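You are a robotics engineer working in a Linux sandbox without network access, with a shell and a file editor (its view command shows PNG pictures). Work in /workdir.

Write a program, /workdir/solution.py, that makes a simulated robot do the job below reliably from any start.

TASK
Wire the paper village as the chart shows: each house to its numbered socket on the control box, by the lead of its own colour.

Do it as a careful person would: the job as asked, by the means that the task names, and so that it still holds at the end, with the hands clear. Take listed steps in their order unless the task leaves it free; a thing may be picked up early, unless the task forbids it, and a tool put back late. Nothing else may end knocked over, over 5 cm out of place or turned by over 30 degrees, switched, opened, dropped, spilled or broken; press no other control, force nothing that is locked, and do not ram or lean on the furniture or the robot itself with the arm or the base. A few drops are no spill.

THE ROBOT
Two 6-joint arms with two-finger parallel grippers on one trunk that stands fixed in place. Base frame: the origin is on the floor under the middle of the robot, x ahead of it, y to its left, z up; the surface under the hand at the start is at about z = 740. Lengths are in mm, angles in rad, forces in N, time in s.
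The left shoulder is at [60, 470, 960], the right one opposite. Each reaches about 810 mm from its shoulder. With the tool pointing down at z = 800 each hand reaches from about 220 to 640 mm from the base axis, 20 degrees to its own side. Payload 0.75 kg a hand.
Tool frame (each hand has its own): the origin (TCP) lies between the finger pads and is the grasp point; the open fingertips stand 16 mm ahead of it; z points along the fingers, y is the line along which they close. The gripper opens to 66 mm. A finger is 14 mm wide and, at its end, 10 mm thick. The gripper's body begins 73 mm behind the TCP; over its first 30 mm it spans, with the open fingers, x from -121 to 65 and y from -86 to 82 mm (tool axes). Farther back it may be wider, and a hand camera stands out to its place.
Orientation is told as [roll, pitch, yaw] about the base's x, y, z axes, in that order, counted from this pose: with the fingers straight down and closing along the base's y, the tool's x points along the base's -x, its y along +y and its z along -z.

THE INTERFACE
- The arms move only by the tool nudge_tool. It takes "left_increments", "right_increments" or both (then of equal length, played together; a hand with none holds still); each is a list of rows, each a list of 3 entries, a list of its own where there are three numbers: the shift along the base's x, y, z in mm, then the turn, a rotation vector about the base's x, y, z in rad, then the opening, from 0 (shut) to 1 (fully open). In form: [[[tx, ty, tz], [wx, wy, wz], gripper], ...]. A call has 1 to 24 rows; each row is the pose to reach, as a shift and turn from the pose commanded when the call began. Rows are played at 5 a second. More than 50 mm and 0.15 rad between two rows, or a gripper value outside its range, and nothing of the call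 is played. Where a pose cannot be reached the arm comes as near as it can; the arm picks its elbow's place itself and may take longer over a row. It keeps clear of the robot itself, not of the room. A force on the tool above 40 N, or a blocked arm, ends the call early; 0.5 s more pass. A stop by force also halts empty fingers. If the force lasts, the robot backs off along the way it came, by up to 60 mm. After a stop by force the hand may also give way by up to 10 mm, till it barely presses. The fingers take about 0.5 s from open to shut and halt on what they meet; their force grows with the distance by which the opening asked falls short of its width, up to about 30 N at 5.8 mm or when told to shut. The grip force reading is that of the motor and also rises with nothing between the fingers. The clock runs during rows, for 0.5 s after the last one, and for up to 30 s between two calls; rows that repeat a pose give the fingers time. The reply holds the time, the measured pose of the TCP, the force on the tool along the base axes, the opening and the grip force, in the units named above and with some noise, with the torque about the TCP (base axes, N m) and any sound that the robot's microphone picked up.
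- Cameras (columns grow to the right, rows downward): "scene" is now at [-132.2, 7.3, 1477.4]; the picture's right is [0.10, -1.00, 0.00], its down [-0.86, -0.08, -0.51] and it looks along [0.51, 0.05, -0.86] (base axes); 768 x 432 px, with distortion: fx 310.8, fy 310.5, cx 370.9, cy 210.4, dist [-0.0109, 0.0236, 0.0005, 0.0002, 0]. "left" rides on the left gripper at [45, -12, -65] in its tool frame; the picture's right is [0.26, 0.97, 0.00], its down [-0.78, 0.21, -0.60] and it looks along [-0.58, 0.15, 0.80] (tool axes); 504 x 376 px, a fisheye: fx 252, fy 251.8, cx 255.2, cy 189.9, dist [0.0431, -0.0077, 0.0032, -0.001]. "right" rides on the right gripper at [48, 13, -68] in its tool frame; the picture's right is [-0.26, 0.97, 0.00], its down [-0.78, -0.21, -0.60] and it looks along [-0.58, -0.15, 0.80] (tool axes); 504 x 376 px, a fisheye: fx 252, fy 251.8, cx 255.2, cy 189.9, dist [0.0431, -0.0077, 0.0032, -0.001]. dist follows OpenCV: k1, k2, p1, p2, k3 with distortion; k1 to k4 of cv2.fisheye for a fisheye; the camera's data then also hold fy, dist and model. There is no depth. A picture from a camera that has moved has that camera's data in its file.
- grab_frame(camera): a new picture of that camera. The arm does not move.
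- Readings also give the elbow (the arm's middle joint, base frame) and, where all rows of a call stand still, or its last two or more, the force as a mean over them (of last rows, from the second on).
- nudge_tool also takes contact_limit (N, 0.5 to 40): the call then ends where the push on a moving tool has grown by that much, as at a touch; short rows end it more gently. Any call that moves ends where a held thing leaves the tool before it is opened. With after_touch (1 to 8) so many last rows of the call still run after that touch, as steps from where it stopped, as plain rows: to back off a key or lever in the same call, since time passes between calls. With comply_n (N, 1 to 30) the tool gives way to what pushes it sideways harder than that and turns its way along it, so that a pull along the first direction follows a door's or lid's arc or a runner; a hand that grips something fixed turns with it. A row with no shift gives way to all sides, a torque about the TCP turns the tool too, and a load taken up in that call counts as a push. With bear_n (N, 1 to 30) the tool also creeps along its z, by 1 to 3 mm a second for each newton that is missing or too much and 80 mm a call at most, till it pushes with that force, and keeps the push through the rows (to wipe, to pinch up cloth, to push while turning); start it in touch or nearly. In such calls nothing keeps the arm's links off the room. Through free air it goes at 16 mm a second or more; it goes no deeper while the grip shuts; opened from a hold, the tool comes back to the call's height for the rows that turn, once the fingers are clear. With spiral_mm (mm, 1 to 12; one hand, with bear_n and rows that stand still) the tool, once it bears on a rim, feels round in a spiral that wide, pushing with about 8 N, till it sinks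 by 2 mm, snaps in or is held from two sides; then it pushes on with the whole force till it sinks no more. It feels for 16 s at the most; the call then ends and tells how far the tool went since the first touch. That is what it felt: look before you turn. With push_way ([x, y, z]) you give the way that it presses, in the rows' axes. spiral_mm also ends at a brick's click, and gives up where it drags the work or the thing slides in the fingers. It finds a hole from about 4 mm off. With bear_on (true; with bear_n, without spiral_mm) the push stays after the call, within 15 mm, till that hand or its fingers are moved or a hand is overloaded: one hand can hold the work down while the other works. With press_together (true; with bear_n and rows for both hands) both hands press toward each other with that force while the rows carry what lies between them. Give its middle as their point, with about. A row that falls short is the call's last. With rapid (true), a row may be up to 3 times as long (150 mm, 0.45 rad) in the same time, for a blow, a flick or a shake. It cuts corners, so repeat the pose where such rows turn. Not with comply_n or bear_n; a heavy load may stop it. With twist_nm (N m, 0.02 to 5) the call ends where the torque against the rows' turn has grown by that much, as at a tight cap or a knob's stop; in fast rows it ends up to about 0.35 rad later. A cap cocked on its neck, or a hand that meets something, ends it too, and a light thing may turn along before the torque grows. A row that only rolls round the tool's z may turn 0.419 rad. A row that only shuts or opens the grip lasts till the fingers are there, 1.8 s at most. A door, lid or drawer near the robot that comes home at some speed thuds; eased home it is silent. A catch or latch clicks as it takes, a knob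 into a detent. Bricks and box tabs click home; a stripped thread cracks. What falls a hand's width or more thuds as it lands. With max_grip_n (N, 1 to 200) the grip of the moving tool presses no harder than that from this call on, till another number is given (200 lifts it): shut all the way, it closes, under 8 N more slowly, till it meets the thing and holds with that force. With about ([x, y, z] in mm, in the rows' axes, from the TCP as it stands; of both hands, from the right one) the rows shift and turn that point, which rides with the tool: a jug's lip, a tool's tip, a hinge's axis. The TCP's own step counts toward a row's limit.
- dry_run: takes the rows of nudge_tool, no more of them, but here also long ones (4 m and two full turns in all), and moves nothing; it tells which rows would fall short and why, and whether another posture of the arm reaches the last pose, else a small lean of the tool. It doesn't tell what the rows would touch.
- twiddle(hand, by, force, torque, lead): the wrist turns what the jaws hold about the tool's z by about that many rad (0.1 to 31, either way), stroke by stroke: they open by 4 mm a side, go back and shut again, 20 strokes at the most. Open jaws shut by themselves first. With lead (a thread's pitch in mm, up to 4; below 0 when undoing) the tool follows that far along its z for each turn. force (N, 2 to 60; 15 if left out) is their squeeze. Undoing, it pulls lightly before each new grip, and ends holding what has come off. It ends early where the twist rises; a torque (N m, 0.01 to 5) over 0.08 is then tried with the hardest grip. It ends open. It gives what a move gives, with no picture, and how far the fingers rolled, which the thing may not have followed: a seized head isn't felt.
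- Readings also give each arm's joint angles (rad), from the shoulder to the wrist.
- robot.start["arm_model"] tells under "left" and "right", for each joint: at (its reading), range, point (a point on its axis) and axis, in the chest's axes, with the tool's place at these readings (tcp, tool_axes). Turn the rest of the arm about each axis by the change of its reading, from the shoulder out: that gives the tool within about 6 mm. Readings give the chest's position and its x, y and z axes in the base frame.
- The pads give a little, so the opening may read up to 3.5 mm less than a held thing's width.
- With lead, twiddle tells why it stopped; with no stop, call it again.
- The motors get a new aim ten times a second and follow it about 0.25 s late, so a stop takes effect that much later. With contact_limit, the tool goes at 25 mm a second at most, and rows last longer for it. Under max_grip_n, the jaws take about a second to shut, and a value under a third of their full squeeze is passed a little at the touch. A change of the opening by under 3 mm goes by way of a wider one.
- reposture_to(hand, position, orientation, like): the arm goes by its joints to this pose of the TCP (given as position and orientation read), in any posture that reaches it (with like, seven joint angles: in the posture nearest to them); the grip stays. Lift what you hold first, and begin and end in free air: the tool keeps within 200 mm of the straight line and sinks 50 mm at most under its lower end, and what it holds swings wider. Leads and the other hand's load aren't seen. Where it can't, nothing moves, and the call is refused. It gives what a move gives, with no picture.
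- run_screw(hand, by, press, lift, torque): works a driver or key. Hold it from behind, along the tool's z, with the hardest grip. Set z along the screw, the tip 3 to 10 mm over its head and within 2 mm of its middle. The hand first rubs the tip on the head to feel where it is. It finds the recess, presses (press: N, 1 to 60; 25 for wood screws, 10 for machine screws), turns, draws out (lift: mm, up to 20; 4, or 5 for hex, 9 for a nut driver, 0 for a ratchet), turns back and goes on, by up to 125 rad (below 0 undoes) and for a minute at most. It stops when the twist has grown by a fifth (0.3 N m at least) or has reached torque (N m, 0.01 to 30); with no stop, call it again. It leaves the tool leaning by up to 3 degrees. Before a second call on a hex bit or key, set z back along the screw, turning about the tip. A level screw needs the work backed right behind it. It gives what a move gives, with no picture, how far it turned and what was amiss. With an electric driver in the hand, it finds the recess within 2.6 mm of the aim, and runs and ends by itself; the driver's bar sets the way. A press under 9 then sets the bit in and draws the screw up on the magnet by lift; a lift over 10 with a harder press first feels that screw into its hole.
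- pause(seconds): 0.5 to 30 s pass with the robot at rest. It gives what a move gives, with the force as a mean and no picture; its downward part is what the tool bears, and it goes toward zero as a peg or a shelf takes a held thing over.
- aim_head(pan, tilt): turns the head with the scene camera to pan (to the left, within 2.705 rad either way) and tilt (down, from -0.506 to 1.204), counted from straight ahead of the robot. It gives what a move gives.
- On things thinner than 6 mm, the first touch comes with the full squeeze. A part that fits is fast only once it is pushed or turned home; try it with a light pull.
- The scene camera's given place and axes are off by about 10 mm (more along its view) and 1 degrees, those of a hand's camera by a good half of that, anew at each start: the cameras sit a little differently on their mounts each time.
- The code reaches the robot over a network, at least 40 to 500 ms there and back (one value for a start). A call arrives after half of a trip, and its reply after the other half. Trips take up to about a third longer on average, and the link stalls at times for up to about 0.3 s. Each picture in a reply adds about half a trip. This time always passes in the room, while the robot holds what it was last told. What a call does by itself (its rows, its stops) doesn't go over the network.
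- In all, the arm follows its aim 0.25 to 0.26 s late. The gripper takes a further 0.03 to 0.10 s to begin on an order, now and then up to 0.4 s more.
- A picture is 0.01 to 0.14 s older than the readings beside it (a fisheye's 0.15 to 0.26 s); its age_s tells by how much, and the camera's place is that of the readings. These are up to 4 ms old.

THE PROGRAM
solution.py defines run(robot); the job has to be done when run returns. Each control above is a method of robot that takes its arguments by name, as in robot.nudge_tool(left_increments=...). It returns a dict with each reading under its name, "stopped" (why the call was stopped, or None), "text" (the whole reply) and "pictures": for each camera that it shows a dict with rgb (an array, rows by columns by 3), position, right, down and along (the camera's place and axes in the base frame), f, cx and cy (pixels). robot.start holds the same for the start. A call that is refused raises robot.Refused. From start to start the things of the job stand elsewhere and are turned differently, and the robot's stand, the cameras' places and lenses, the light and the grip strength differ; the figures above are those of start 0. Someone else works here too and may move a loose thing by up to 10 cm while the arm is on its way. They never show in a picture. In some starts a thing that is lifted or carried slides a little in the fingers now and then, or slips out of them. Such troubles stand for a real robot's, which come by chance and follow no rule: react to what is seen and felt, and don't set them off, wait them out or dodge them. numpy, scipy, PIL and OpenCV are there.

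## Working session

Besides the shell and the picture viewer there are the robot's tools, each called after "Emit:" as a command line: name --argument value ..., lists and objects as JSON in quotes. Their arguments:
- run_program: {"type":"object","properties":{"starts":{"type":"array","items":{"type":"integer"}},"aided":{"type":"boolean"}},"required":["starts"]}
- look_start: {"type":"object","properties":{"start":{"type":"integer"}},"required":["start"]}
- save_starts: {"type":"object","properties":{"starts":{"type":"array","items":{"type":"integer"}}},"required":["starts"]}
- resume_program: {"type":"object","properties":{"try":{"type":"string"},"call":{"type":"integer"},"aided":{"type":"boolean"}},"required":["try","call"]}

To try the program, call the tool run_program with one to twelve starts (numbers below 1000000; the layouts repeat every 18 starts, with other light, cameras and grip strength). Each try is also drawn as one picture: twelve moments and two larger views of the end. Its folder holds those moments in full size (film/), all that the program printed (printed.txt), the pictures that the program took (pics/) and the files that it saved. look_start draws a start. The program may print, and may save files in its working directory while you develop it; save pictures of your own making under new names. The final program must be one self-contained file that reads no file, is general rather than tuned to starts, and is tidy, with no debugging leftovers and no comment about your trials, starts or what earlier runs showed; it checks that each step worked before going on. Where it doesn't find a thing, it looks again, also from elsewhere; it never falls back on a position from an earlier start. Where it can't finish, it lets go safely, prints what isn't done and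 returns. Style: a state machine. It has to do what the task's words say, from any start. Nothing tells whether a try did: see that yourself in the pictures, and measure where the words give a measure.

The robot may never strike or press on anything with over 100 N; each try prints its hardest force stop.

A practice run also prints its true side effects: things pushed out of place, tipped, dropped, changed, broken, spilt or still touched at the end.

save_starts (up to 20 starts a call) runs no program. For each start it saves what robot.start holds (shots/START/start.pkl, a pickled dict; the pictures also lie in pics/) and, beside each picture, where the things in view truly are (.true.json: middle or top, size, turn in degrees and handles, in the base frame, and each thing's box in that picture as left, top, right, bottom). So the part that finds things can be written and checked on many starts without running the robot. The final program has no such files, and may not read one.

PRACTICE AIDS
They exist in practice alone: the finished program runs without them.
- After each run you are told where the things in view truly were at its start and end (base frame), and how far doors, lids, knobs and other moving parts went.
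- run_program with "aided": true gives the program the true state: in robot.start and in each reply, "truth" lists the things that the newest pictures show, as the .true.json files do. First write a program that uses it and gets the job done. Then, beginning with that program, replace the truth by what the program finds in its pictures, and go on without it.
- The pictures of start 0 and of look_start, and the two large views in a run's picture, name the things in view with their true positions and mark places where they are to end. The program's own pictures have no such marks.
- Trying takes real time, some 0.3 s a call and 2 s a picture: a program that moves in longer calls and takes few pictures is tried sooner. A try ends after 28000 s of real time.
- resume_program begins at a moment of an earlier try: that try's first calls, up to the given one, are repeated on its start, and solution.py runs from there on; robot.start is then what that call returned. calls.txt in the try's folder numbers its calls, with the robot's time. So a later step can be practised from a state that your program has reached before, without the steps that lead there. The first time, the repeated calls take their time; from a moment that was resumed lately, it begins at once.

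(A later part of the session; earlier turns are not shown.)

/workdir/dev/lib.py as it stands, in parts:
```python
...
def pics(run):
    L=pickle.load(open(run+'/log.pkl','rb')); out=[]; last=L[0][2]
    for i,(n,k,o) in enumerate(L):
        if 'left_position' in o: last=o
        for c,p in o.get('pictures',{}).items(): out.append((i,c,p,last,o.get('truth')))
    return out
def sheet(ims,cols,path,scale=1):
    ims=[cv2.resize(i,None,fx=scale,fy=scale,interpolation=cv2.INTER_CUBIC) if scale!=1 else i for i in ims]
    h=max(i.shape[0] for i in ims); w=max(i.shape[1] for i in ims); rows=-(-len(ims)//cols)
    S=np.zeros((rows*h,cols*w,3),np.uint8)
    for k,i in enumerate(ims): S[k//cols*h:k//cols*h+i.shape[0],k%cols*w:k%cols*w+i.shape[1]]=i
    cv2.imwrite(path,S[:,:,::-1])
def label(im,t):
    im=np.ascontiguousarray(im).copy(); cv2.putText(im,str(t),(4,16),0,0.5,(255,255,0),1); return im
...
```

Emit:
run_program --starts '[0,1,2,3,4,5,6,7,8]' --aided true

```text
start 0: the program ran to its end; ended at 22 s after 18 calls; force stops 0; side effects: none; picture: runs/014_start0/film.png
truly, at the start (base frame, mm): green lead middle [228.0, -10.0, 743.0]; green plug middle [230.0, 253.0, 746.0], turned 0.0 degrees; green plug middle [226.0, -273.0, 746.0], turned 0.0 degrees; red lead middle [382.0, -164.0, 743.0]; red plug middle [422.0, 94.0, 746.0], turned -1.0 degrees; red plug middle [331.0, -421.0, 746.0], turned -11.0 degrees; pink lead middle [370.0, 73.0, 743.0]; pink plug middle [421.0, 330.0, 747.0], turned -9.0 degrees; pink plug middle [316.0, -182.0, 746.0], turned -2.0 degrees; yellow lead middle [323.0, -30.0, 743.0]; yellow plug middle [292.0, 229.0, 746.0], turned 10.0 degrees; yellow plug middle [372.0, -288.0, 746.0], turned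 6.0 degrees; blue lead middle [432.0, -84.0, 743.0]; blue plug middle [443.0, 179.0, 746.0], turned -1.0 degrees; blue plug middle [421.0, -346.0, 746.0], turned -2.0 degrees; wiring chart middle [683.0, -10.0, 903.0], turned -91.0 degrees
truly, at the end (base frame, mm): green lead middle [228.0, -10.0, 743.0]; green plug middle [230.0, 253.0, 746.0], turned 0.0 degrees; green plug middle [226.0, -273.0, 746.0], turned 0.0 degrees; red lead middle [382.0, -164.0, 743.0]; red plug middle [422.0, 94.0, 746.0], turned -1.0 degrees; red plug middle [331.0, -421.0, 746.0], turned -11.0 degrees; pink lead middle [370.0, 73.0, 743.0]; pink plug middle [421.0, 330.0, 747.0], turned -9.0 degrees; pink plug middle [316.0, -182.0, 746.0], turned -2.0 degrees; yellow lead middle [323.0, -30.0, 743.0]; yellow plug middle [292.0, 229.0, 746.0], turned 10.0 degrees; yellow plug middle [372.0, -288.0, 746.0], turned 6.0 degrees; blue lead middle [432.0, -84.0, 743.0]; blue plug middle [443.0, 179.0, 746.0], turned -1.0 degrees; blue plug middle [421.0, -346.0, 746.0], turned -2.0 degrees; wiring chart middle [683.0, -10.0, 903.0], turned -91.0 degrees

start 1: the program ran to its end; ended at 24 s after 18 calls; force stops 0; side effects: none; picture: runs/014_start1/film.png
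truly, at the start (base frame, mm): green lead middle [250.0, 18.0, 743.0]; green plug middle [257.0, 280.0, 746.0], turned -1.0 degrees; green plug middle [244.0, -245.0, 746.0], turned -1.0 degrees; red lead middle [310.0, -199.0, 743.0]; red plug middle [262.0, 57.0, 746.0], turned 23.0 degrees; red plug middle [327.0, -460.0, 747.0], turned 3.0 degrees; pink lead middle [308.0, 7.0, 743.0]; pink plug middle [305.0, 269.0, 747.0], turned 2.0 degrees; pink plug middle [280.0, -252.0, 747.0], turned -21.0 degrees; yellow lead middle [380.0, -169.0, 743.0]; yellow plug middle [352.0, 93.0, 746.0], turned 6.0 degrees; yellow plug middle [409.0, -430.0, 746.0], turned 6.0 degrees; blue lead middle [432.0, -75.0, 743.0]; blue plug middle [433.0, 188.0, 746.0], turned 0.0 degrees; blue plug middle [430.0, -337.0, 746.0], turned 0.0 degrees; wiring chart middle [705.0, -58.0, 903.0], turned -90.0 degrees
truly, at the end (base frame, mm): green lead middle [250.0, 18.0, 743.0]; green plug middle [257.0, 280.0, 746.0], turned -1.0 degrees; green plug middle [244.0, -245.0, 746.0], turned -1.0 degrees; red lead middle [310.0, -199.0, 743.0]; red plug middle [262.0, 57.0, 746.0], turned 23.0 degrees; red plug middle [327.0, -460.0, 747.0], turned 3.0 degrees; pink lead middle [308.0, 7.0, 743.0]; pink plug middle [305.0, 269.0, 747.0], turned 2.0 degrees; pink plug middle [280.0, -252.0, 747.0], turned -21.0 degrees; yellow lead middle [380.0, -169.0, 743.0]; yellow plug middle [352.0, 93.0, 746.0], turned 6.0 degrees; yellow plug middle [409.0, -430.0, 746.0], turned 6.0 degrees; blue lead middle [432.0, -75.0, 743.0]; blue plug middle [433.0, 188.0, 746.0], turned 0.0 degrees; blue plug middle [430.0, -337.0, 746.0], turned 0.0 degrees; wiring chart middle [705.0, -58.0, 903.0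], turned -90.0 degrees

start 2: the program ran to its end; ended at 17 s after 18 calls; force stops 0; side effects: none; picture: runs/014_start2/film.png
truly, at the start (base frame, mm): green lead middle [242.0, -161.0, 743.0]; green plug middle [247.0, 101.0, 746.0], turned -1.0 degrees; green plug middle [238.0, -424.0, 746.0], turned -1.0 degrees; red lead middle [322.0, -11.0, 743.0]; red plug middle [313.0, 249.0, 746.0], turned 4.0 degrees; red plug middle [348.0, -271.0, 746.0], turned 9.0 degrees; pink lead middle [285.0, -83.0, 743.0]; pink plug middle [307.0, 178.0, 746.0], turned -5.0 degrees; pink plug middle [262.0, -345.0, 746.0], turned -5.0 degrees; yellow lead middle [347.0, -150.0, 743.0]; yellow plug middle [354.0, 112.0, 746.0], turned 5.0 degrees; yellow plug middle [332.0, -411.0, 746.0], turned -2.0 degrees; blue lead middle [408.0, 10.0, 743.0]; blue plug middle [386.0, 272.0, 746.0], turned 5.0 degrees; blue plug middle [430.0, -252.0, 746.0], turned 5.0 degrees; wiring chart middle [735.0, -146.0, 903.0], turned -80.0 degrees
truly, at the end (base frame, mm): green lead middle [242.0, -161.0, 743.0]; green plug middle [247.0, 101.0, 746.0], turned -1.0 degrees; green plug middle [238.0, -424.0, 746.0], turned -1.0 degrees; red lead middle [322.0, -11.0, 743.0]; red plug middle [313.0, 249.0, 746.0], turned 4.0 degrees; red plug middle [348.0, -271.0, 746.0], turned 9.0 degrees; pink lead middle [285.0, -83.0, 743.0]; pink plug middle [307.0, 178.0, 746.0], turned -5.0 degrees; pink plug middle [262.0, -345.0, 746.0], turned -5.0 degrees; yellow lead middle [347.0, -150.0, 743.0]; yellow plug middle [354.0, 112.0, 746.0], turned 5.0 degrees; yellow plug middle [332.0, -411.0, 746.0], turned -2.0 degrees; blue lead middle [408.0, 10.0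, 743.0]; blue plug middle [386.0, 272.0, 746.0], turned 5.0 degrees; blue plug middle [430.0, -252.0, 746.0], turned 5.0 degrees
7 [[-1.9, -2.4, 2.0, 0.2, 0.0, -0.2], [-19.1, 20.0, 3.8, -3.9, 2.9, 0.1]] None
7 [[0.3, 0.5, 4.4, -0.4, 0.7, -0.5], [-2.1, 40.6, 11.2, 6.1, -0.1, 2.4]] None
18 [[1.9, -2.6, 0.7, 1.3, -1.5, 0.2], [4.8, -39.4, -9.2, -4.1, 2.1, -4.7]] None

start 3: the program ran to its end; ended at 16 s after 18 calls; force stops 0; side effects: none; picture: runs/014_start3/film.png
truly, at the start (base frame, mm): green lead middle [238.0, -16.0, 743.0]; green plug middle [227.0, 247.0, 746.0], turned 3.0 degrees; green plug middle [250.0, -278.0, 746.0], turned 3.0 degrees; red lead middle [354.0, 42.0, 744.0]; red plug middle [396.0, 301.0, 746.0], turned -11.0 degrees; red plug middle [294.0, -211.0, 747.0], turned -13.0 degrees; pink lead middle [293.0, -23.0, 743.0]; pink plug middle [272.0, 239.0, 746.0], turned 5.0 degrees; pink plug middle [317.0, -284.0, 746.0], turned 5.0 degrees; yellow lead middle [348.0, 4.0, 743.0]; yellow plug middle [327.0, 264.0, 746.0], turned 3.0 degrees; yellow plug middle [355.0, -255.0, 746.0], turned 0.0 degrees; blue lead middle [433.0, -19.0, 743.0]; blue plug middle [435.0, 243.0, 746.0], turned 0.0 degrees; blue plug middle [431.0, -282.0, 746.0], turned 0.0 degrees
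truly, at the end (base frame, mm): green lead middle [238.0, -16.0, 743.0]; green plug middle [227.0, 247.0, 746.0], turned 3.0 degrees; green plug middle [250.0, -278.0, 746.0], turned 3.0 degrees; red lead middle [354.0, 42.0, 744.0]; red plug middle [396.0, 301.0, 746.0], turned -11.0 degrees; red plug middle [294.0, -211.0, 747.0], turned -13.0 degrees; pink lead middle [293.0, -23.0, 743.0]; pink plug middle [272.0, 239.0, 746.0], turned 5.0 degrees; pink plug middle [317.0, -284.0, 746.0], turned 5.0 degrees; yellow lead middle [348.0, 4.0, 743.0]; yellow plug middle [327.0, 264.0, 746.0], turned 3.0 degrees; yellow plug middle [355.0, -255.0, 746.0], turned 0.0 degrees; blue lead middle [433.0, -19.0, 743.0]; blue plug middle [435.0, 243.0, 746.0], turned 0.0 degrees; blue plug middle [431.0, -282.0, 746.0], turned 0.0 degrees
7 [[-4.5, -8.8, 7.3, 3.7, 2.3, -0.6], [-18.4, 14.1, 4.7, -3.5, 2.8, 0.4]] None
7 [[0.5, 0.2, 2.8, -0.3, 1.0, -0.1], [-4.5, 73.0, 20.5, 11.2, 0.1, 4.7]] None
18 [[95.0, -97.7, -126.0, 59.3, 35.9, -20.0], [137.9, -97.7, -108.1, -48.5, 34.9, 24.6]] stopped in row 1 (right hand): the arm was blocked (hand on something outside); the commanded pose is now the measured one

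start 4: the program ran to its end; ended at 17 s after 18 calls; force stops 0; side effects: none; picture: runs/014_start4/film.png
truly, at the start (base frame, mm): green lead middle [237.0, 3.0, 743.0]; green plug middle [236.0, 266.0, 746.0], turned 1.0 degrees; green plug middle [239.0, -260.0, 746.0], turned 1.0 degrees; red lead middle [280.0, -10.0, 743.0]; red plug middle [280.0, 253.0, 746.0], turned 0.0 degrees; red plug middle [281.0, -273.0, 746.0], turned 0.0 degrees; pink lead middle [318.0, -95.0, 743.0]; pink plug middle [320.0, 168.0, 746.0], turned 0.0 degrees; pink plug middle [315.0, -358.0, 746.0], turned 0.0 degrees; yellow lead middle [360.0, -55.0, 743.0]; yellow plug middle [354.0, 208.0, 746.0], turned 2.0 degrees; yellow plug middle [367.0, -317.0, 746.0], turned 2.0 degrees; blue lead middle [433.0, -66.0, 743.0]; blue plug middle [429.0, 196.0, 746.0], turned 1.0 degrees; blue plug middle [437.0, -329.0, 746.0], turned 1.0 degrees; wiring chart middle [697.0, -18.0, 903.0], turned -88.0 degrees
truly, at the end (base frame, mm): green lead middle [237.0, 3.0, 743.0]; green plug middle [236.0, 266.0, 746.0], turned 1.0 degrees; green plug middle [239.0, -260.0, 746.0], turned 1.0 degrees; red lead middle [280.0, -10.0, 743.0]; red plug middle [280.0, 253.0, 746.0], turned 0.0 degrees; red plug middle [281.0, -273.0, 746.0], turned 0.0 degrees; pink lead middle [318.0, -95.0, 743.0]; pink plug middle [320.0, 168.0, 746.0], turned 0.0 degrees; pink plug middle [315.0, -358.0, 746.0], turned 0.0 degrees; yellow lead middle [360.0, -55.0, 743.0]; yellow plug middle [354.0, 208.0, 746.0], turned 2.0 degrees; yellow plug middle [367.0, -317.0, 746.0], turned 2.0 degrees; blue lead middle [433.0, -66.0, 743.0]; blue plug middle [429.0, 196.0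, 746.0], turned 1.0 degrees; blue plug middle [437.0, -329.0, 746.0], turned 1.0 degrees; wiring chart middle [697.0, -18.0, 903.0], turned -88.0 degrees

start 5: the program ran to its end; ended at 18 s after 18 calls; force stops 0; side effects: none; picture: runs/014_start5/film.png
truly, at the start (base frame, mm): green lead middle [337.0, -179.0, 743.0]; green plug middle [301.0, 82.0, 746.0], turned 8.0 degrees; green plug middle [373.0, -439.0, 746.0], turned 8.0 degrees; red lead middle [404.0, -230.0, 743.0]; red plug middle [345.0, 27.0, 747.0], turned 11.0 degrees; red plug middle [465.0, -486.0, 746.0], turned 13.0 degrees; pink lead middle [397.0, 36.0, 744.0]; pink plug middle [427.0, 296.0, 746.0], turned -6.0 degrees; pink plug middle [369.0, -224.0, 746.0], turned -1.0 degrees; yellow lead middle [399.0, -90.0, 744.0]; yellow plug middle [423.0, 169.0, 747.0], turned -1.0 degrees; yellow plug middle [381.0, -350.0, 747.0], turned -3.0 degrees; blue lead middle [446.0, -76.0, 743.0]; blue plug middle [455.0, 186.0, 746.0], turned -2.0 degrees; blue plug middle [440.0, -339.0, 746.0], turned 1.0 degrees
truly, at the end (base frame, mm): green lead middle [337.0, -179.0, 743.0]; green plug middle [301.0, 82.0, 746.0], turned 8.0 degrees; green plug middle [373.0, -439.0, 746.0], turned 8.0 degrees; red lead middle [404.0, -230.0, 743.0]; red plug middle [345.0, 27.0, 747.0], turned 11.0 degrees; red plug middle [465.0, -486.0, 746.0], turned 13.0 degrees; pink lead middle [397.0, 36.0, 744.0]; pink plug middle [427.0, 296.0, 746.0], turned -6.0 degrees; pink plug middle [369.0, -224.0, 746.0], turned -1.0 degrees; yellow lead middle [399.0, -90.0, 744.0]; yellow plug middle [423.0, 169.0, 747.0], turned -1.0 degrees; yellow plug middle [381.0, -350.0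, 747.0], turned -3.0 degrees; blue lead middle [446.0, -76.0, 743.0]; blue plug middle [455.0, 186.0, 746.0], turned -2.0 degrees; blue plug middle [440.0, -339.0, 746.0], turned 1.0 degrees
7 [[-1.7, 2.3, -1.2, 0.2, -0.6, -0.6], [-19.1, 20.9, 7.1, -3.7, 2.7, 0.4]] None
7 [[-3.5, -14.7, 4.3, -1.9, 0.2, -0.8], [0.7, 0.7, 3.3, 0.5, 0.7, 0.3]] None

start 6: the program ran to its end; ended at 16 s after 18 calls; force stops 2, the hardest at 45 N; side effects: none; picture: runs/014_start6/film.png
truly, at the start (base frame, mm): green lead middle [255.0, -53.0, 743.0]; green plug middle [258.0, 210.0, 746.0], turned 0.0 degrees; green plug middle [252.0, -315.0, 746.0], turned 0.0 degrees; red lead middle [339.0, -192.0, 743.0]; red plug middle [299.0, 67.0, 746.0], turned 4.0 degrees; red plug middle [383.0, -450.0, 746.0], turned 9.0 degrees; pink lead middle [324.0, 51.0, 744.0]; pink plug middle [322.0, 313.0, 747.0], turned 2.0 degrees; pink plug middle [342.0, -211.0, 747.0], turned 1.0 degrees; yellow lead middle [327.0, -85.0, 743.0]; yellow plug middle [355.0, 175.0, 746.0], turned -4.0 degrees; yellow plug middle [302.0, -346.0, 746.0], turned -4.0 degrees; blue lead middle [430.0, -61.0, 743.0]; blue plug middle [430.0, 201.0, 746.0], turned 0.0 degrees; blue plug middle [430.0, -324.0, 746.0], turned 0.0 degrees; wiring chart middle [747.0, 69.0, 903.0], turned -84.0 degrees
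truly, at the end (base frame, mm): green lead middle [255.0, -53.0, 743.0]; green plug middle [258.0, 210.0, 746.0], turned 0.0 degrees; green plug middle [252.0, -315.0, 746.0], turned 0.0 degrees; red lead middle [339.0, -192.0, 743.0]; red plug middle [299.0, 67.0, 746.0], turned 4.0 degrees; red plug middle [383.0, -450.0, 746.0], turned 9.0 degrees; pink lead middle [324.0, 51.0, 744.0]; pink plug middle [322.0, 313.0, 747.0], turned 2.0 degrees; pink plug middle [342.0, -211.0, 747.0], turned 1.0 degrees; yellow lead middle [327.0, -85.0, 743.0]; yellow plug middle [355.0, 175.0, 746.0], turned -4.0 degrees; yellow plug middle [302.0, -346.0, 746.0], turned -4.0 degrees; blue lead middle [430.0, -61.0, 743.0]; blue plug middle [430.0, 201.0, 746.0], turned 0.0 degrees; blue plug middle [430.0, -324.0, 746.0], turned 0.0 degrees; wiring chart middle [747.0, 69.0, 903.0], turned -84.0 degrees
7 [[-9.7, -6.2, 6.8, 3.7, 1.9, -0.4], [-34.2, 26.0, 11.7, -4.2, 2.8, 0.6]] None
12 [[-20.8, 92.1, 3.3, -45.0, 11.6, 14.4], [-20.1, -78.8, 11.6, 44.8, 12.6, -13.5]] stopped in row 2 (right hand): the force on the tool passed its limit at 40 N (the readings are from after the stop); the commanded pose is now the measured one
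17 [[-3.4, 17.2, 7.4, -29.5, 6.1, 8.5], [-28.1, 18.8, 14.3, 29.8, 4.7, -9.0]] stopped in row 12 (right hand): the force on the tool passed its limit at 45 N (the readings are from after the stop); the commanded pose is now the measured one

start 7: the program ran to its end; ended at 20 s after 18 calls; force stops 0; side effects: none; picture: runs/014_start7/film.png
truly, at the start (base frame, mm): green lead middle [274.0, 110.0, 743.0]; green plug middle [321.0, 368.0, 746.0], turned -10.0 degrees; green plug middle [227.0, -149.0, 746.0], turned -10.0 degrees; red lead middle [325.0, -140.0, 743.0]; red plug middle [299.0, 122.0, 746.0], turned 6.0 degrees; red plug middle [350.0, -401.0, 746.0], turned 6.0 degrees; pink lead middle [341.0, 108.0, 743.0]; pink plug middle [361.0, 370.0, 746.0], turned -4.0 degrees; pink plug middle [320.0, -154.0, 746.0], turned -4.0 degrees; yellow lead middle [382.0, -96.0, 743.0]; yellow plug middle [356.0, 164.0, 746.0], turned 6.0 degrees; yellow plug middle [410.0, -356.0, 746.0], turned 5.0 degrees; blue lead middle [415.0, -27.0, 743.0]; blue plug middle [371.0, 232.0, 746.0], turned 2.0 degrees; blue plug middle [459.0, -285.0, 747.0], turned 4.0 degrees
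truly, at the end (base frame, mm): green lead middle [274.0, 110.0, 743.0]; green plug middle [321.0, 368.0, 746.0], turned -10.0 degrees; green plug middle [227.0, -149.0, 746.0], turned -10.0 degrees; red lead middle [325.0, -140.0, 743.0]; red plug middle [299.0, 122.0, 746.0], turned 6.0 degrees; red plug middle [350.0, -401.0, 746.0], turned 6.0 degrees; pink lead middle [341.0, 108.0, 743.0]; pink plug middle [361.0, 370.0, 746.0], turned -4.0 degrees; pink plug middle [320.0, -154.0, 746.0], turned -4.0 degrees; yellow lead middle [382.0, -96.0, 743.0]; yellow plug middle [356.0, 164.0, 746.0], turned 6.0 degrees; yellow plug middle [410.0, -356.0, 746.0], turned 5.0 degrees; blue lead middle [415.0, -27.0, 743.0]; blue plug middle [371.0, 232.0, 746.0], turned 2.0 degrees; blue plug middle [459.0, -285.0, 747.0], turned 4.0 degrees; wiring chart middle [746.0, -20.0, 903.0], turned -84.0 degrees
7 [[-6.5, -10.0, 7.7, 3.3, 2.3, -0.4], [-24.4, 18.6, 6.4, -4.3, 3.1, 0.3]] None
7 [[0.8, 0.3, 1.3, -0.5, 1.0, -0.3], [-3.5, 67.4, 18.1, 9.9, 0.3, 4.3]] None
18 [[1.3, -2.7, 5.2, 1.1, -1.6, -0.3], [5.3, -65.0, -14.0, -6.1, 3.8, -8.3]] None

start 8: the program ran to its end; ended at 21 s after 18 calls; force stops 0; side effects: none; picture: runs/014_start8/film.png
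truly, at the start (base frame, mm): green lead middle [243.0, -87.0, 743.0]; green plug middle [243.0, 176.0, 746.0], turned 0.0 degrees; green plug middle [244.0, -350.0, 746.0], turned 0.0 degrees; red lead middle [288.0, -84.0, 743.0]; red plug middle [298.0, 178.0, 746.0], turned -2.0 degrees; red plug middle [278.0, -347.0, 746.0], turned -2.0 degrees; pink lead middle [424.0, 31.0, 743.0]; pink plug middle [412.0, 293.0, 746.0], turned 3.0 degrees; pink plug middle [436.0, -232.0, 746.0], turned 3.0 degrees; yellow lead middle [340.0, -56.0, 743.0]; yellow plug middle [334.0, 206.0, 746.0], turned 2.0 degrees; yellow plug middle [346.0, -319.0, 746.0], turned 2.0 degrees; blue lead middle [404.0, -120.0, 743.0]; blue plug middle [385.0, 142.0, 746.0], turned 4.0 degrees; blue plug middle [423.0, -383.0, 746.0], turned 4.0 degrees; wiring chart middle [708.0, -94.0, 903.0], turned -93.0 degrees
truly, at the end (base frame, mm): green lead middle [243.0, -87.0, 743.0]; green plug middle [243.0, 176.0, 746.0], turned 0.0 degrees; green plug middle [244.0, -350.0, 746.0], turned 0.0 degrees; red lead middle [288.0, -84.0, 743.0]; red plug middle [298.0, 178.0, 746.0], turned -2.0 degrees; red plug middle [278.0, -347.0, 746.0], turned -2.0 degrees; pink lead middle [424.0, 31.0, 743.0]; pink plug middle [412.0, 293.0, 746.0], turned 3.0 degrees; pink plug middle [436.0, -232.0, 746.0], turned 3.0 degrees; yellow lead middle [340.0, -56.0, 743.0]; yellow plug middle [334.0, 206.0, 746.0], turned 2.0 degrees; yellow plug middle [346.0, -319.0, 746.0], turned 2.0 degrees; blue lead middle [404.0, -120.0, 743.0]; blue plug middle [385.0, 142.0, 746.0], turned 4.0 degrees; blue plug middle [423.0, -383.0, 746.0], turned 4.0 degrees; wiring chart middle [708.0, -94.0, 903.0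], turned -93.0 degrees
```

Emit:
run_program --starts '[9,10,11,12,13,14,15,16,17]' --aided true

```text
start 9: the program ran to its end; ended at 22 s after 18 calls; force stops 1, the hardest at 42 N; side effects: none; picture: runs/015_start9/film.png
truly, at the start (base frame, mm): green lead middle [246.0, -126.0, 743.0]; green plug middle [267.0, 134.0, 747.0], turned 0.0 degrees; green plug middle [233.0, -388.0, 746.0], turned -4.0 degrees; red lead middle [248.0, -46.0, 743.0]; red plug middle [226.0, 214.0, 746.0], turned 4.0 degrees; red plug middle [266.0, -306.0, 746.0], turned 3.0 degrees; pink lead middle [344.0, 67.0, 743.0]; pink plug middle [374.0, 328.0, 746.0], turned -7.0 degrees; pink plug middle [313.0, -193.0, 746.0], turned -2.0 degrees; yellow lead middle [326.0, -12.0, 743.0]; yellow plug middle [315.0, 229.0, 746.0], turned -21.0 degrees; yellow plug middle [363.0, -258.0, 746.0], turned -9.0 degrees; blue lead middle [413.0, -120.0, 743.0]; blue plug middle [433.0, 142.0, 746.0], turned -4.0 degrees; blue plug middle [393.0, -382.0, 746.0], turned -4.0 degrees
truly, at the end (base frame, mm): green lead middle [246.0, -126.0, 743.0]; green plug middle [267.0, 134.0, 747.0], turned 0.0 degrees; green plug middle [233.0, -388.0, 746.0], turned -4.0 degrees; red lead middle [248.0, -46.0, 743.0]; red plug middle [226.0, 214.0, 746.0], turned 4.0 degrees; red plug middle [266.0, -306.0, 746.0], turned 3.0 degrees; pink lead middle [344.0, 67.0, 743.0]; pink plug middle [374.0, 328.0, 746.0], turned -7.0 degrees; pink plug middle [313.0, -193.0, 746.0], turned -2.0 degrees; yellow lead middle [326.0, -12.0, 743.0]; yellow plug middle [315.0, 229.0, 746.0], turned -21.0 degrees; yellow plug middle [363.0, -258.0, 746.0], turned -9.0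 degrees; blue lead middle [413.0, -120.0, 743.0]; blue plug middle [433.0, 142.0, 746.0], turned -4.0 degrees; blue plug middle [393.0, -382.0, 746.0], turned -4.0 degrees
6 [[-0.4, 3.3, -0.2, 0.6, -0.5, -0.4], [-11.1, 15.5, 5.9, -2.8, 2.3, 0.4]] None
12 [[21.9, 98.6, 4.4, -18.9, 5.1, 10.8], [-9.0, -52.5, -0.9, 25.7, 6.6, -9.0]] stopped in row 7 (left hand): the force on the tool passed its limit at 42 N (the readings are from after the stop); the commanded pose is now the measured one

start 10: the program ran to its end; ended at 23 s after 18 calls; force stops 1, the hardest at 43 N; side effects: none; picture: runs/015_start10/film.png
truly, at the start (base frame, mm): green lead middle [315.0, 55.0, 743.0]; green plug middle [333.0, 317.0, 746.0], turned -4.0 degrees; green plug middle [296.0, -207.0, 746.0], turned -4.0 degrees; red lead middle [394.0, -151.0, 743.0]; red plug middle [337.0, 105.0, 746.0], turned 10.0 degrees; red plug middle [450.0, -406.0, 746.0], turned 12.0 degrees; pink lead middle [349.0, -137.0, 743.0]; pink plug middle [379.0, 123.0, 746.0], turned -4.0 degrees; pink plug middle [322.0, -398.0, 746.0], turned -6.0 degrees; yellow lead middle [401.0, -50.0, 743.0]; yellow plug middle [412.0, 212.0, 746.0], turned -2.0 degrees; yellow plug middle [385.0, -310.0, 746.0], turned 5.0 degrees; blue lead middle [477.0, -50.0, 743.0]; blue plug middle [471.0, 213.0, 746.0], turned 2.0 degrees; blue plug middle [483.0, -313.0, 746.0], turned 2.0 degrees
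truly, at the end (base frame, mm): green lead middle [315.0, 55.0, 743.0]; green plug middle [333.0, 317.0, 746.0], turned -4.0 degrees; green plug middle [296.0, -207.0, 746.0], turned -4.0 degrees; red lead middle [394.0, -151.0, 743.0]; red plug middle [337.0, 105.0, 746.0], turned 10.0 degrees; red plug middle [450.0, -406.0, 746.0], turned 12.0 degrees; pink lead middle [349.0, -137.0, 743.0]; pink plug middle [379.0, 123.0, 746.0], turned -4.0 degrees; pink plug middle [322.0, -398.0, 746.0], turned -6.0 degrees; yellow lead middle [401.0, -50.0, 743.0]; yellow plug middle [385.0, -310.0, 746.0], turned 5.0 degrees; blue lead middle [477.0, -50.0, 743.0]; blue plug middle [471.0, 213.0, 746.0], turned 2.0 degrees; blue plug middle [483.0, -313.0, 746.0], turned 2.0 degrees
12 [[-5.9, 24.1, -10.9, -11.8, 2.7, 5.0], [0.8, -60.9, -12.0, 7.6, 0.9, -8.7]] stopped in row 11 (right hand): the force on the tool passed its limit at 43 N (the readings are from after the stop); the commanded pose is now the measured one
9 [[4.2, 6.5, 10.4, -0.7, 1.9, -0.4], [-15.0, 35.4, -0.8, 5.3, 0.6, 0.1]] None
18 [[1.0, -2.8, 6.9, 1.4, -1.6, -0.5], [19.5, -35.8, 3.9, -4.6, 1.4, -2.6]] None

start 11: the program ran to its end; ended at 17 s after 18 calls; force stops 0; side effects: none; picture: runs/015_start11/film.png
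truly, at the start (base frame, mm): green lead middle [239.0, -61.0, 743.0]; green plug middle [235.0, 202.0, 746.0], turned 1.0 degrees; green plug middle [242.0, -324.0, 746.0], turned 1.0 degrees; red lead middle [277.0, -35.0, 743.0]; red plug middle [273.0, 227.0, 746.0], turned 1.0 degrees; red plug middle [282.0, -298.0, 746.0], turned 1.0 degrees; pink lead middle [335.0, -138.0, 743.0]; pink plug middle [334.0, 125.0, 746.0], turned 0.0 degrees; pink plug middle [335.0, -401.0, 746.0], turned 0.0 degrees; yellow lead middle [416.0, -138.0, 744.0]; yellow plug middle [429.0, 123.0, 746.0], turned -3.0 degrees; yellow plug middle [402.0, -397.0, 746.0], turned -1.0 degrees; blue lead middle [396.0, -57.0, 743.0]; blue plug middle [361.0, 200.0, 746.0], turned 8.0 degrees; blue plug middle [441.0, -314.0, 747.0], turned 3.0 degrees; wiring chart middle [735.0, -115.0, 903.0], turned -82.0 degrees
truly, at the end (base frame, mm): green lead middle [239.0, -61.0, 743.0]; green plug middle [235.0, 202.0, 746.0], turned 1.0 degrees; green plug middle [242.0, -324.0, 746.0], turned 1.0 degrees; red lead middle [277.0, -35.0, 743.0]; red plug middle [273.0, 227.0, 746.0], turned 1.0 degrees; red plug middle [282.0, -298.0, 746.0], turned 1.0 degrees; pink lead middle [335.0, -138.0, 743.0]; pink plug middle [334.0, 125.0, 746.0], turned 0.0 degrees; pink plug middle [335.0, -401.0, 746.0], turned 0.0 degrees; yellow lead middle [416.0, -138.0, 744.0]; yellow plug middle [429.0, 123.0, 746.0], turned -3.0 degrees; yellow plug middle [402.0, -397.0, 746.0], turned -1.0 degrees; blue lead middle [396.0, -57.0, 743.0]; blue plug middle [361.0, 200.0, 746.0], turned 8.0 degrees; blue plug middle [441.0, -314.0, 747.0], turned 3.0 degrees; wiring chart middle [735.0, -115.0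, 903.0], turned -82.0 degrees
7 [[-2.5, -9.9, 11.1, 3.6, 2.5, -0.3], [-18.9, 20.1, 7.4, -3.6, 3.2, 0.4]] None
7 [[-2.0, -1.1, 1.3, -0.2, 0.9, -0.1], [-7.2, 32.2, 10.1, 4.5, 0.4, 1.2]] None
18 [[3.3, -1.1, 3.1, 1.1, -1.5, -0.2], [10.1, -30.3, -8.5, -3.3, 1.2, -3.4]] None

start 12: the program ran to its end; ended at 19 s after 18 calls; force stops 0; side effects: none; picture: runs/015_start12/film.png
truly, at the start (base frame, mm): green lead middle [228.0, -221.0, 743.0]; green plug middle [224.0, 42.0, 746.0], turned 1.0 degrees; green plug middle [232.0, -484.0, 746.0], turned 1.0 degrees; red lead middle [405.0, -272.0, 743.0]; red plug middle [440.0, -11.0, 747.0], turned -8.0 degrees; red plug middle [366.0, -533.0, 747.0], turned -8.0 degrees; pink lead middle [311.0, -182.0, 743.0]; pink plug middle [330.0, 80.0, 746.0], turned -4.0 degrees; pink plug middle [293.0, -444.0, 746.0], turned -4.0 degrees; yellow lead middle [403.0, -238.0, 743.0]; yellow plug middle [382.0, 11.0, 746.0], turned 1.0 degrees; yellow plug middle [419.0, -484.0, 747.0], turned -20.0 degrees; blue lead middle [391.0, -150.0, 744.0]; blue plug middle [394.0, 111.0, 746.0], turned -5.0 degrees; blue plug middle [381.0, -410.0, 750.0], turned 4.0 degrees
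truly, at the end (base frame, mm): green lead middle [228.0, -221.0, 743.0]; green plug middle [224.0, 42.0, 746.0], turned 1.0 degrees; green plug middle [232.0, -484.0, 746.0], turned 1.0 degrees; red lead middle [405.0, -272.0, 743.0]; red plug middle [440.0, -11.0, 747.0], turned -8.0 degrees; pink lead middle [311.0, -182.0, 743.0]; pink plug middle [330.0, 80.0, 746.0], turned -4.0 degrees; pink plug middle [293.0, -444.0, 746.0], turned -4.0 degrees; yellow lead middle [403.0, -238.0, 743.0]; yellow plug middle [382.0, 11.0, 746.0], turned 1.0 degrees; yellow plug middle [419.0, -484.0, 747.0], turned -20.0 degrees; blue lead middle [391.0, -150.0, 744.0]; blue plug middle [394.0, 111.0, 746.0], turned -5.0 degrees; blue plug middle [381.0, -410.0, 750.0], turned 4.0 degrees; wiring chart middle [730.0, -85.0, 903.0], turned -82.0 degrees
7 [[0.6, 1.4, 3.8, 0.1, -0.4, -0.3], [-18.1, 17.2, 6.4, -3.7, 3.1, -0.1]] None
7 [[0.9, -1.9, 3.0, -1.4, 0.9, 0.2], [-9.3, 86.7, 23.3, 12.9, -0.2, 5.0]] stopped in row 7 (right hand): the arm was blocked (hand on something outside); the commanded pose is now the measured one

start 13: the program ran to its end; ended at 19 s after 18 calls; force stops 1, the hardest at 47 N; side effects: none; picture: runs/015_start13/film.png
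truly, at the start (base frame, mm): green lead middle [283.0, 64.0, 743.0]; green plug middle [320.0, 324.0, 746.0], turned -8.0 degrees; green plug middle [246.0, -196.0, 747.0], turned -7.0 degrees; red lead middle [259.0, -117.0, 743.0]; red plug middle [274.0, 144.0, 746.0], turned -3.0 degrees; red plug middle [251.0, -378.0, 746.0], turned -1.0 degrees; pink lead middle [290.0, -57.0, 743.0]; pink plug middle [317.0, 204.0, 746.0], turned -6.0 degrees; pink plug middle [262.0, -319.0, 746.0], turned -6.0 degrees; yellow lead middle [374.0, -125.0, 743.0]; yellow plug middle [359.0, 137.0, 746.0], turned 3.0 degrees; yellow plug middle [389.0, -388.0, 746.0], turned 3.0 degrees; blue lead middle [426.0, -95.0, 743.0]; blue plug middle [420.0, 168.0, 746.0], turned 1.0 degrees; blue plug middle [431.0, -357.0, 746.0], turned 1.0 degrees
truly, at the end (base frame, mm): green lead middle [283.0, 64.0, 743.0]; green plug middle [320.0, 324.0, 746.0], turned -8.0 degrees; green plug middle [246.0, -196.0, 747.0], turned -7.0 degrees; red lead middle [259.0, -117.0, 743.0]; red plug middle [274.0, 144.0, 746.0], turned -3.0 degrees; red plug middle [251.0, -378.0, 746.0], turned -1.0 degrees; pink lead middle [290.0, -57.0, 743.0]; pink plug middle [317.0, 204.0, 746.0], turned -6.0 degrees; pink plug middle [262.0, -319.0, 746.0], turned -6.0 degrees; yellow lead middle [374.0, -125.0, 743.0]; yellow plug middle [359.0, 137.0, 746.0], turned 3.0 degrees; yellow plug middle [389.0, -388.0, 746.0], turned 3.0 degrees; blue lead middle [426.0, -95.0, 743.0]; blue plug middle [420.0, 168.0, 746.0], turned 1.0 degrees; blue plug middle [431.0, -357.0, 746.0], turned 1.0 degrees
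7 [[-48.2, -21.1, 12.1, 5.0, 2.7, 0.1], [-7.8, 25.2, 10.7, -4.5, 3.3, -0.8]] stopped in row 6 (left hand): the force on the tool passed its limit at 47 N (the readings are from after the stop); the commanded pose is now the measured one

start 14: the program ran to its end; ended at 22 s after 18 calls; force stops 0; side effects: none; picture: runs/015_start14/film.png
truly, at the start (base frame, mm): green lead middle [245.0, 5.0, 743.0]; green plug middle [262.0, 267.0, 746.0], turned -4.0 degrees; green plug middle [227.0, -257.0, 746.0], turned -4.0 degrees; red lead middle [301.0, -127.0, 743.0]; red plug middle [277.0, 135.0, 746.0], turned 5.0 degrees; red plug middle [324.0, -389.0, 746.0], turned 5.0 degrees; pink lead middle [375.0, -153.0, 743.0]; pink plug middle [327.0, 103.0, 746.0], turned 22.0 degrees; pink plug middle [382.0, -414.0, 746.0], turned -3.0 degrees; yellow lead middle [428.0, 61.0, 743.0]; yellow plug middle [378.0, 314.0, 746.0], turned 4.0 degrees; yellow plug middle [453.0, -193.0, 746.0], turned -11.0 degrees; blue lead middle [408.0, -59.0, 743.0]; blue plug middle [411.0, 200.0, 746.0], turned 8.0 degrees; blue plug middle [414.0, -320.0, 746.0], turned 3.0 degrees
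truly, at the end (base frame, mm): green lead middle [245.0, 5.0, 743.0]; green plug middle [262.0, 267.0, 746.0], turned -4.0 degrees; green plug middle [227.0, -257.0, 746.0], turned -4.0 degrees; red lead middle [301.0, -127.0, 743.0]; red plug middle [277.0, 135.0, 746.0], turned 5.0 degrees; red plug middle [324.0, -389.0, 746.0], turned 5.0 degrees; pink lead middle [375.0, -153.0, 743.0]; pink plug middle [327.0, 103.0, 746.0], turned 22.0 degrees; pink plug middle [382.0, -414.0, 746.0], turned -3.0 degrees; yellow lead middle [428.0, 61.0, 743.0]; yellow plug middle [378.0, 314.0, 746.0], turned 4.0 degrees; yellow plug middle [453.0, -193.0, 746.0], turned -11.0 degrees; blue lead middle [408.0, -59.0, 743.0]; blue plug middle [411.0, 200.0, 746.0], turned 8.0 degrees; blue plug middle [414.0, -320.0, 746.0], turned 3.0 degrees; wiring chart middle [704.0, -179.0, 903.0], turned -84.0 degrees

start 15: the program crashed; ended at 4 s after 3 calls; force stops 0; side effects: none; picture: runs/015_start15/film.png
truly, at the start (base frame, mm): green lead middle [326.0, 12.0, 743.0]; green plug middle [377.0, 266.0, 746.0], turned -8.0 degrees; green plug middle [277.0, -244.0, 746.0], turned -11.0 degrees; red lead middle [311.0, -84.0, 743.0]; red plug middle [327.0, 176.0, 746.0], turned -13.0 degrees; red plug middle [299.0, -344.0, 746.0], turned -7.0 degrees; pink lead middle [377.0, -110.0, 743.0]; pink plug middle [384.0, 153.0, 746.0], turned -1.0 degrees; pink plug middle [369.0, -373.0, 746.0], turned -1.0 degrees; yellow lead middle [414.0, -173.0, 743.0]; yellow plug middle [436.0, 89.0, 746.0], turned -5.0 degrees; yellow plug middle [392.0, -435.0, 746.0], turned -5.0 degrees; blue lead middle [481.0, -26.0, 743.0]; blue plug middle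 [482.0, 237.0, 746.0], turned 0.0 degrees; blue plug middle [480.0, -289.0, 746.0], turned 0.0 degrees; wiring chart middle [827.0, -154.0, 903.0], turned -88.0 degrees
truly, at the end (base frame, mm): green lead middle [326.0, 12.0, 743.0]; green plug middle [377.0, 266.0, 746.0], turned -8.0 degrees; green plug middle [277.0, -244.0, 746.0], turned -11.0 degrees; red lead middle [311.0, -84.0, 743.0]; pink lead middle [377.0, -110.0, 743.0]; pink plug middle [384.0, 153.0, 746.0], turned -1.0 degrees; pink plug middle [369.0, -373.0, 746.0], turned -1.0 degrees; yellow lead middle [414.0, -173.0, 743.0]; yellow plug middle [436.0, 89.0, 746.0], turned -5.0 degrees; yellow plug middle [392.0, -435.0, 746.0], turned -5.0 degrees; blue lead middle [481.0, -26.0, 743.0]; blue plug middle [482.0, 237.0, 746.0], turned 0.0 degrees; blue plug middle [480.0, -289.0, 746.0], turned 0.0 degrees; smoke puff middle [445.0, 505.0, 764.0], turned -90.0 degrees
Traceback (most recent call last):
  File "solution.py", line 15, in run
    c=ch[0]['centre']; t=np.tan(np.radians(ch[0]['yaw']+90))
      ~~^^^
IndexError: list index out of range

start 16: the program ran to its end; ended at 21 s after 18 calls; force stops 1, the hardest at 40 N; side effects: none; picture: runs/015_start16/film.png
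truly, at the start (base frame, mm): green lead middle [236.0, -100.0, 743.0]; green plug middle [224.0, 162.0, 746.0], turned 3.0 degrees; green plug middle [248.0, -363.0, 746.0], turned 3.0 degrees; red lead middle [398.0, 65.0, 744.0]; red plug middle [344.0, 320.0, 746.0], turned 10.0 degrees; red plug middle [460.0, -188.0, 747.0], turned 5.0 degrees; pink lead middle [392.0, -134.0, 743.0]; pink plug middle [442.0, 114.0, 746.0], turned 2.0 degrees; pink plug middle [362.0, -390.0, 746.0], turned -9.0 degrees; yellow lead middle [354.0, -55.0, 743.0]; yellow plug middle [350.0, 208.0, 747.0], turned 1.0 degrees; yellow plug middle [355.0, -318.0, 746.0], turned -2.0 degrees; blue lead middle [428.0, -74.0, 743.0]; blue plug middle [406.0, 188.0, 746.0], turned 3.0 degrees; blue plug middle [435.0, -335.0, 746.0], turned 4.0 degrees
truly, at the end (base frame, mm): green lead middle [236.0, -100.0, 743.0]; green plug middle [224.0, 162.0, 746.0], turned 3.0 degrees; green plug middle [248.0, -363.0, 746.0], turned 3.0 degrees; red lead middle [398.0, 65.0, 744.0]; red plug middle [344.0, 320.0, 746.0], turned 10.0 degrees; red plug middle [460.0, -188.0, 747.0], turned 5.0 degrees; pink lead middle [392.0, -134.0, 743.0]; pink plug middle [442.0, 114.0, 746.0], turned 2.0 degrees; pink plug middle [362.0, -390.0, 746.0], turned -9.0 degrees; yellow lead middle [354.0, -55.0, 743.0]; yellow plug middle [350.0, 208.0, 747.0], turned 1.0 degrees; yellow plug middle [355.0, -318.0, 746.0], turned -2.0 degrees; blue lead middle [428.0, -74.0, 743.0]; blue plug middle [406.0, 188.0, 746.0], turned 3.0 degrees; blue plug middle [435.0, -335.0, 746.0], turned 4.0 degrees; wiring chart middle [751.0, 17.0, 903.0], turned -96.0 degrees
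12 [[12.0, 87.2, 0.3, -31.9, 6.2, 11.3], [-11.4, -68.8, -1.8, 33.1, 8.3, -10.4]] stopped in row 5 (left hand): the force on the tool passed its limit at 40 N (the readings are from after the stop); the commanded pose is now the measured one

start 17: the program ran to its end; ended at 20 s after 18 calls; force stops 0; side effects: none; picture: runs/015_start17/film.png
truly, at the start (base frame, mm): green lead middle [360.0, -141.0, 743.0]; green plug middle [405.0, 117.0, 746.0], turned -20.0 degrees; green plug middle [345.0, -403.0, 746.0], turned -1.0 degrees; red lead middle [248.0, -27.0, 743.0]; red plug middle [271.0, 235.0, 746.0], turned -5.0 degrees; red plug middle [225.0, -288.0, 746.0], turned -5.0 degrees; pink lead middle [323.0, 63.0, 743.0]; pink plug middle [311.0, 323.0, 747.0], turned 2.0 degrees; pink plug middle [322.0, -196.0, 747.0], turned -12.0 degrees; yellow lead middle [329.0, -14.0, 743.0]; yellow plug middle [357.0, 247.0, 747.0], turned -4.0 degrees; yellow plug middle [311.0, -276.0, 747.0], turned -4.0 degrees; blue lead middle [422.0, 59.0, 743.0]; blue plug middle [415.0, 322.0, 746.0], turned 2.0 degrees; blue plug middle [428.0, -203.0, 746.0], turned 2.0 degrees; wiring chart middle [697.0, -121.0, 903.0], turned -91.0 degrees
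truly, at the end (base frame, mm): green lead middle [360.0, -141.0, 743.0]; green plug middle [405.0, 117.0, 746.0], turned -20.0 degrees; green plug middle [345.0, -403.0, 746.0], turned -1.0 degrees; red lead middle [248.0, -27.0, 743.0]; red plug middle [271.0, 235.0, 746.0], turned -5.0 degrees; red plug middle [225.0, -288.0, 746.0], turned -5.0 degrees; pink lead middle [323.0, 63.0, 743.0]; pink plug middle [311.0, 323.0, 747.0], turned 2.0 degrees; pink plug middle [322.0, -196.0, 747.0], turned -12.0 degrees; yellow lead middle [329.0, -14.0, 743.0]; yellow plug middle [357.0, 247.0, 747.0], turned -4.0 degrees; yellow plug middle [311.0, -276.0, 747.0], turned -4.0 degrees; blue lead middle [422.0, 59.0, 743.0]; blue plug middle [428.0, -203.0, 746.0], turned 2.0 degrees; wiring chart middle [697.0, -121.0, 903.0], turned -91.0 degrees
```

```bash
cd /workdir/dev; python - <<'E'
from lib import *
ims=[]
for r,sel in (('014_start6',(2,3,6,9)),('014_start3',(2,3,6,12)),('015_start13',(2,3,5,8))):
    ims+=[label(p['rgb'][::-1,::-1],f'{r} {i} {c}') for i,c,p,l,t in pics('../runs/'+r) if i in sel]
sheet(ims,4,'v/a.png')
E
```

```text
(no output)
```

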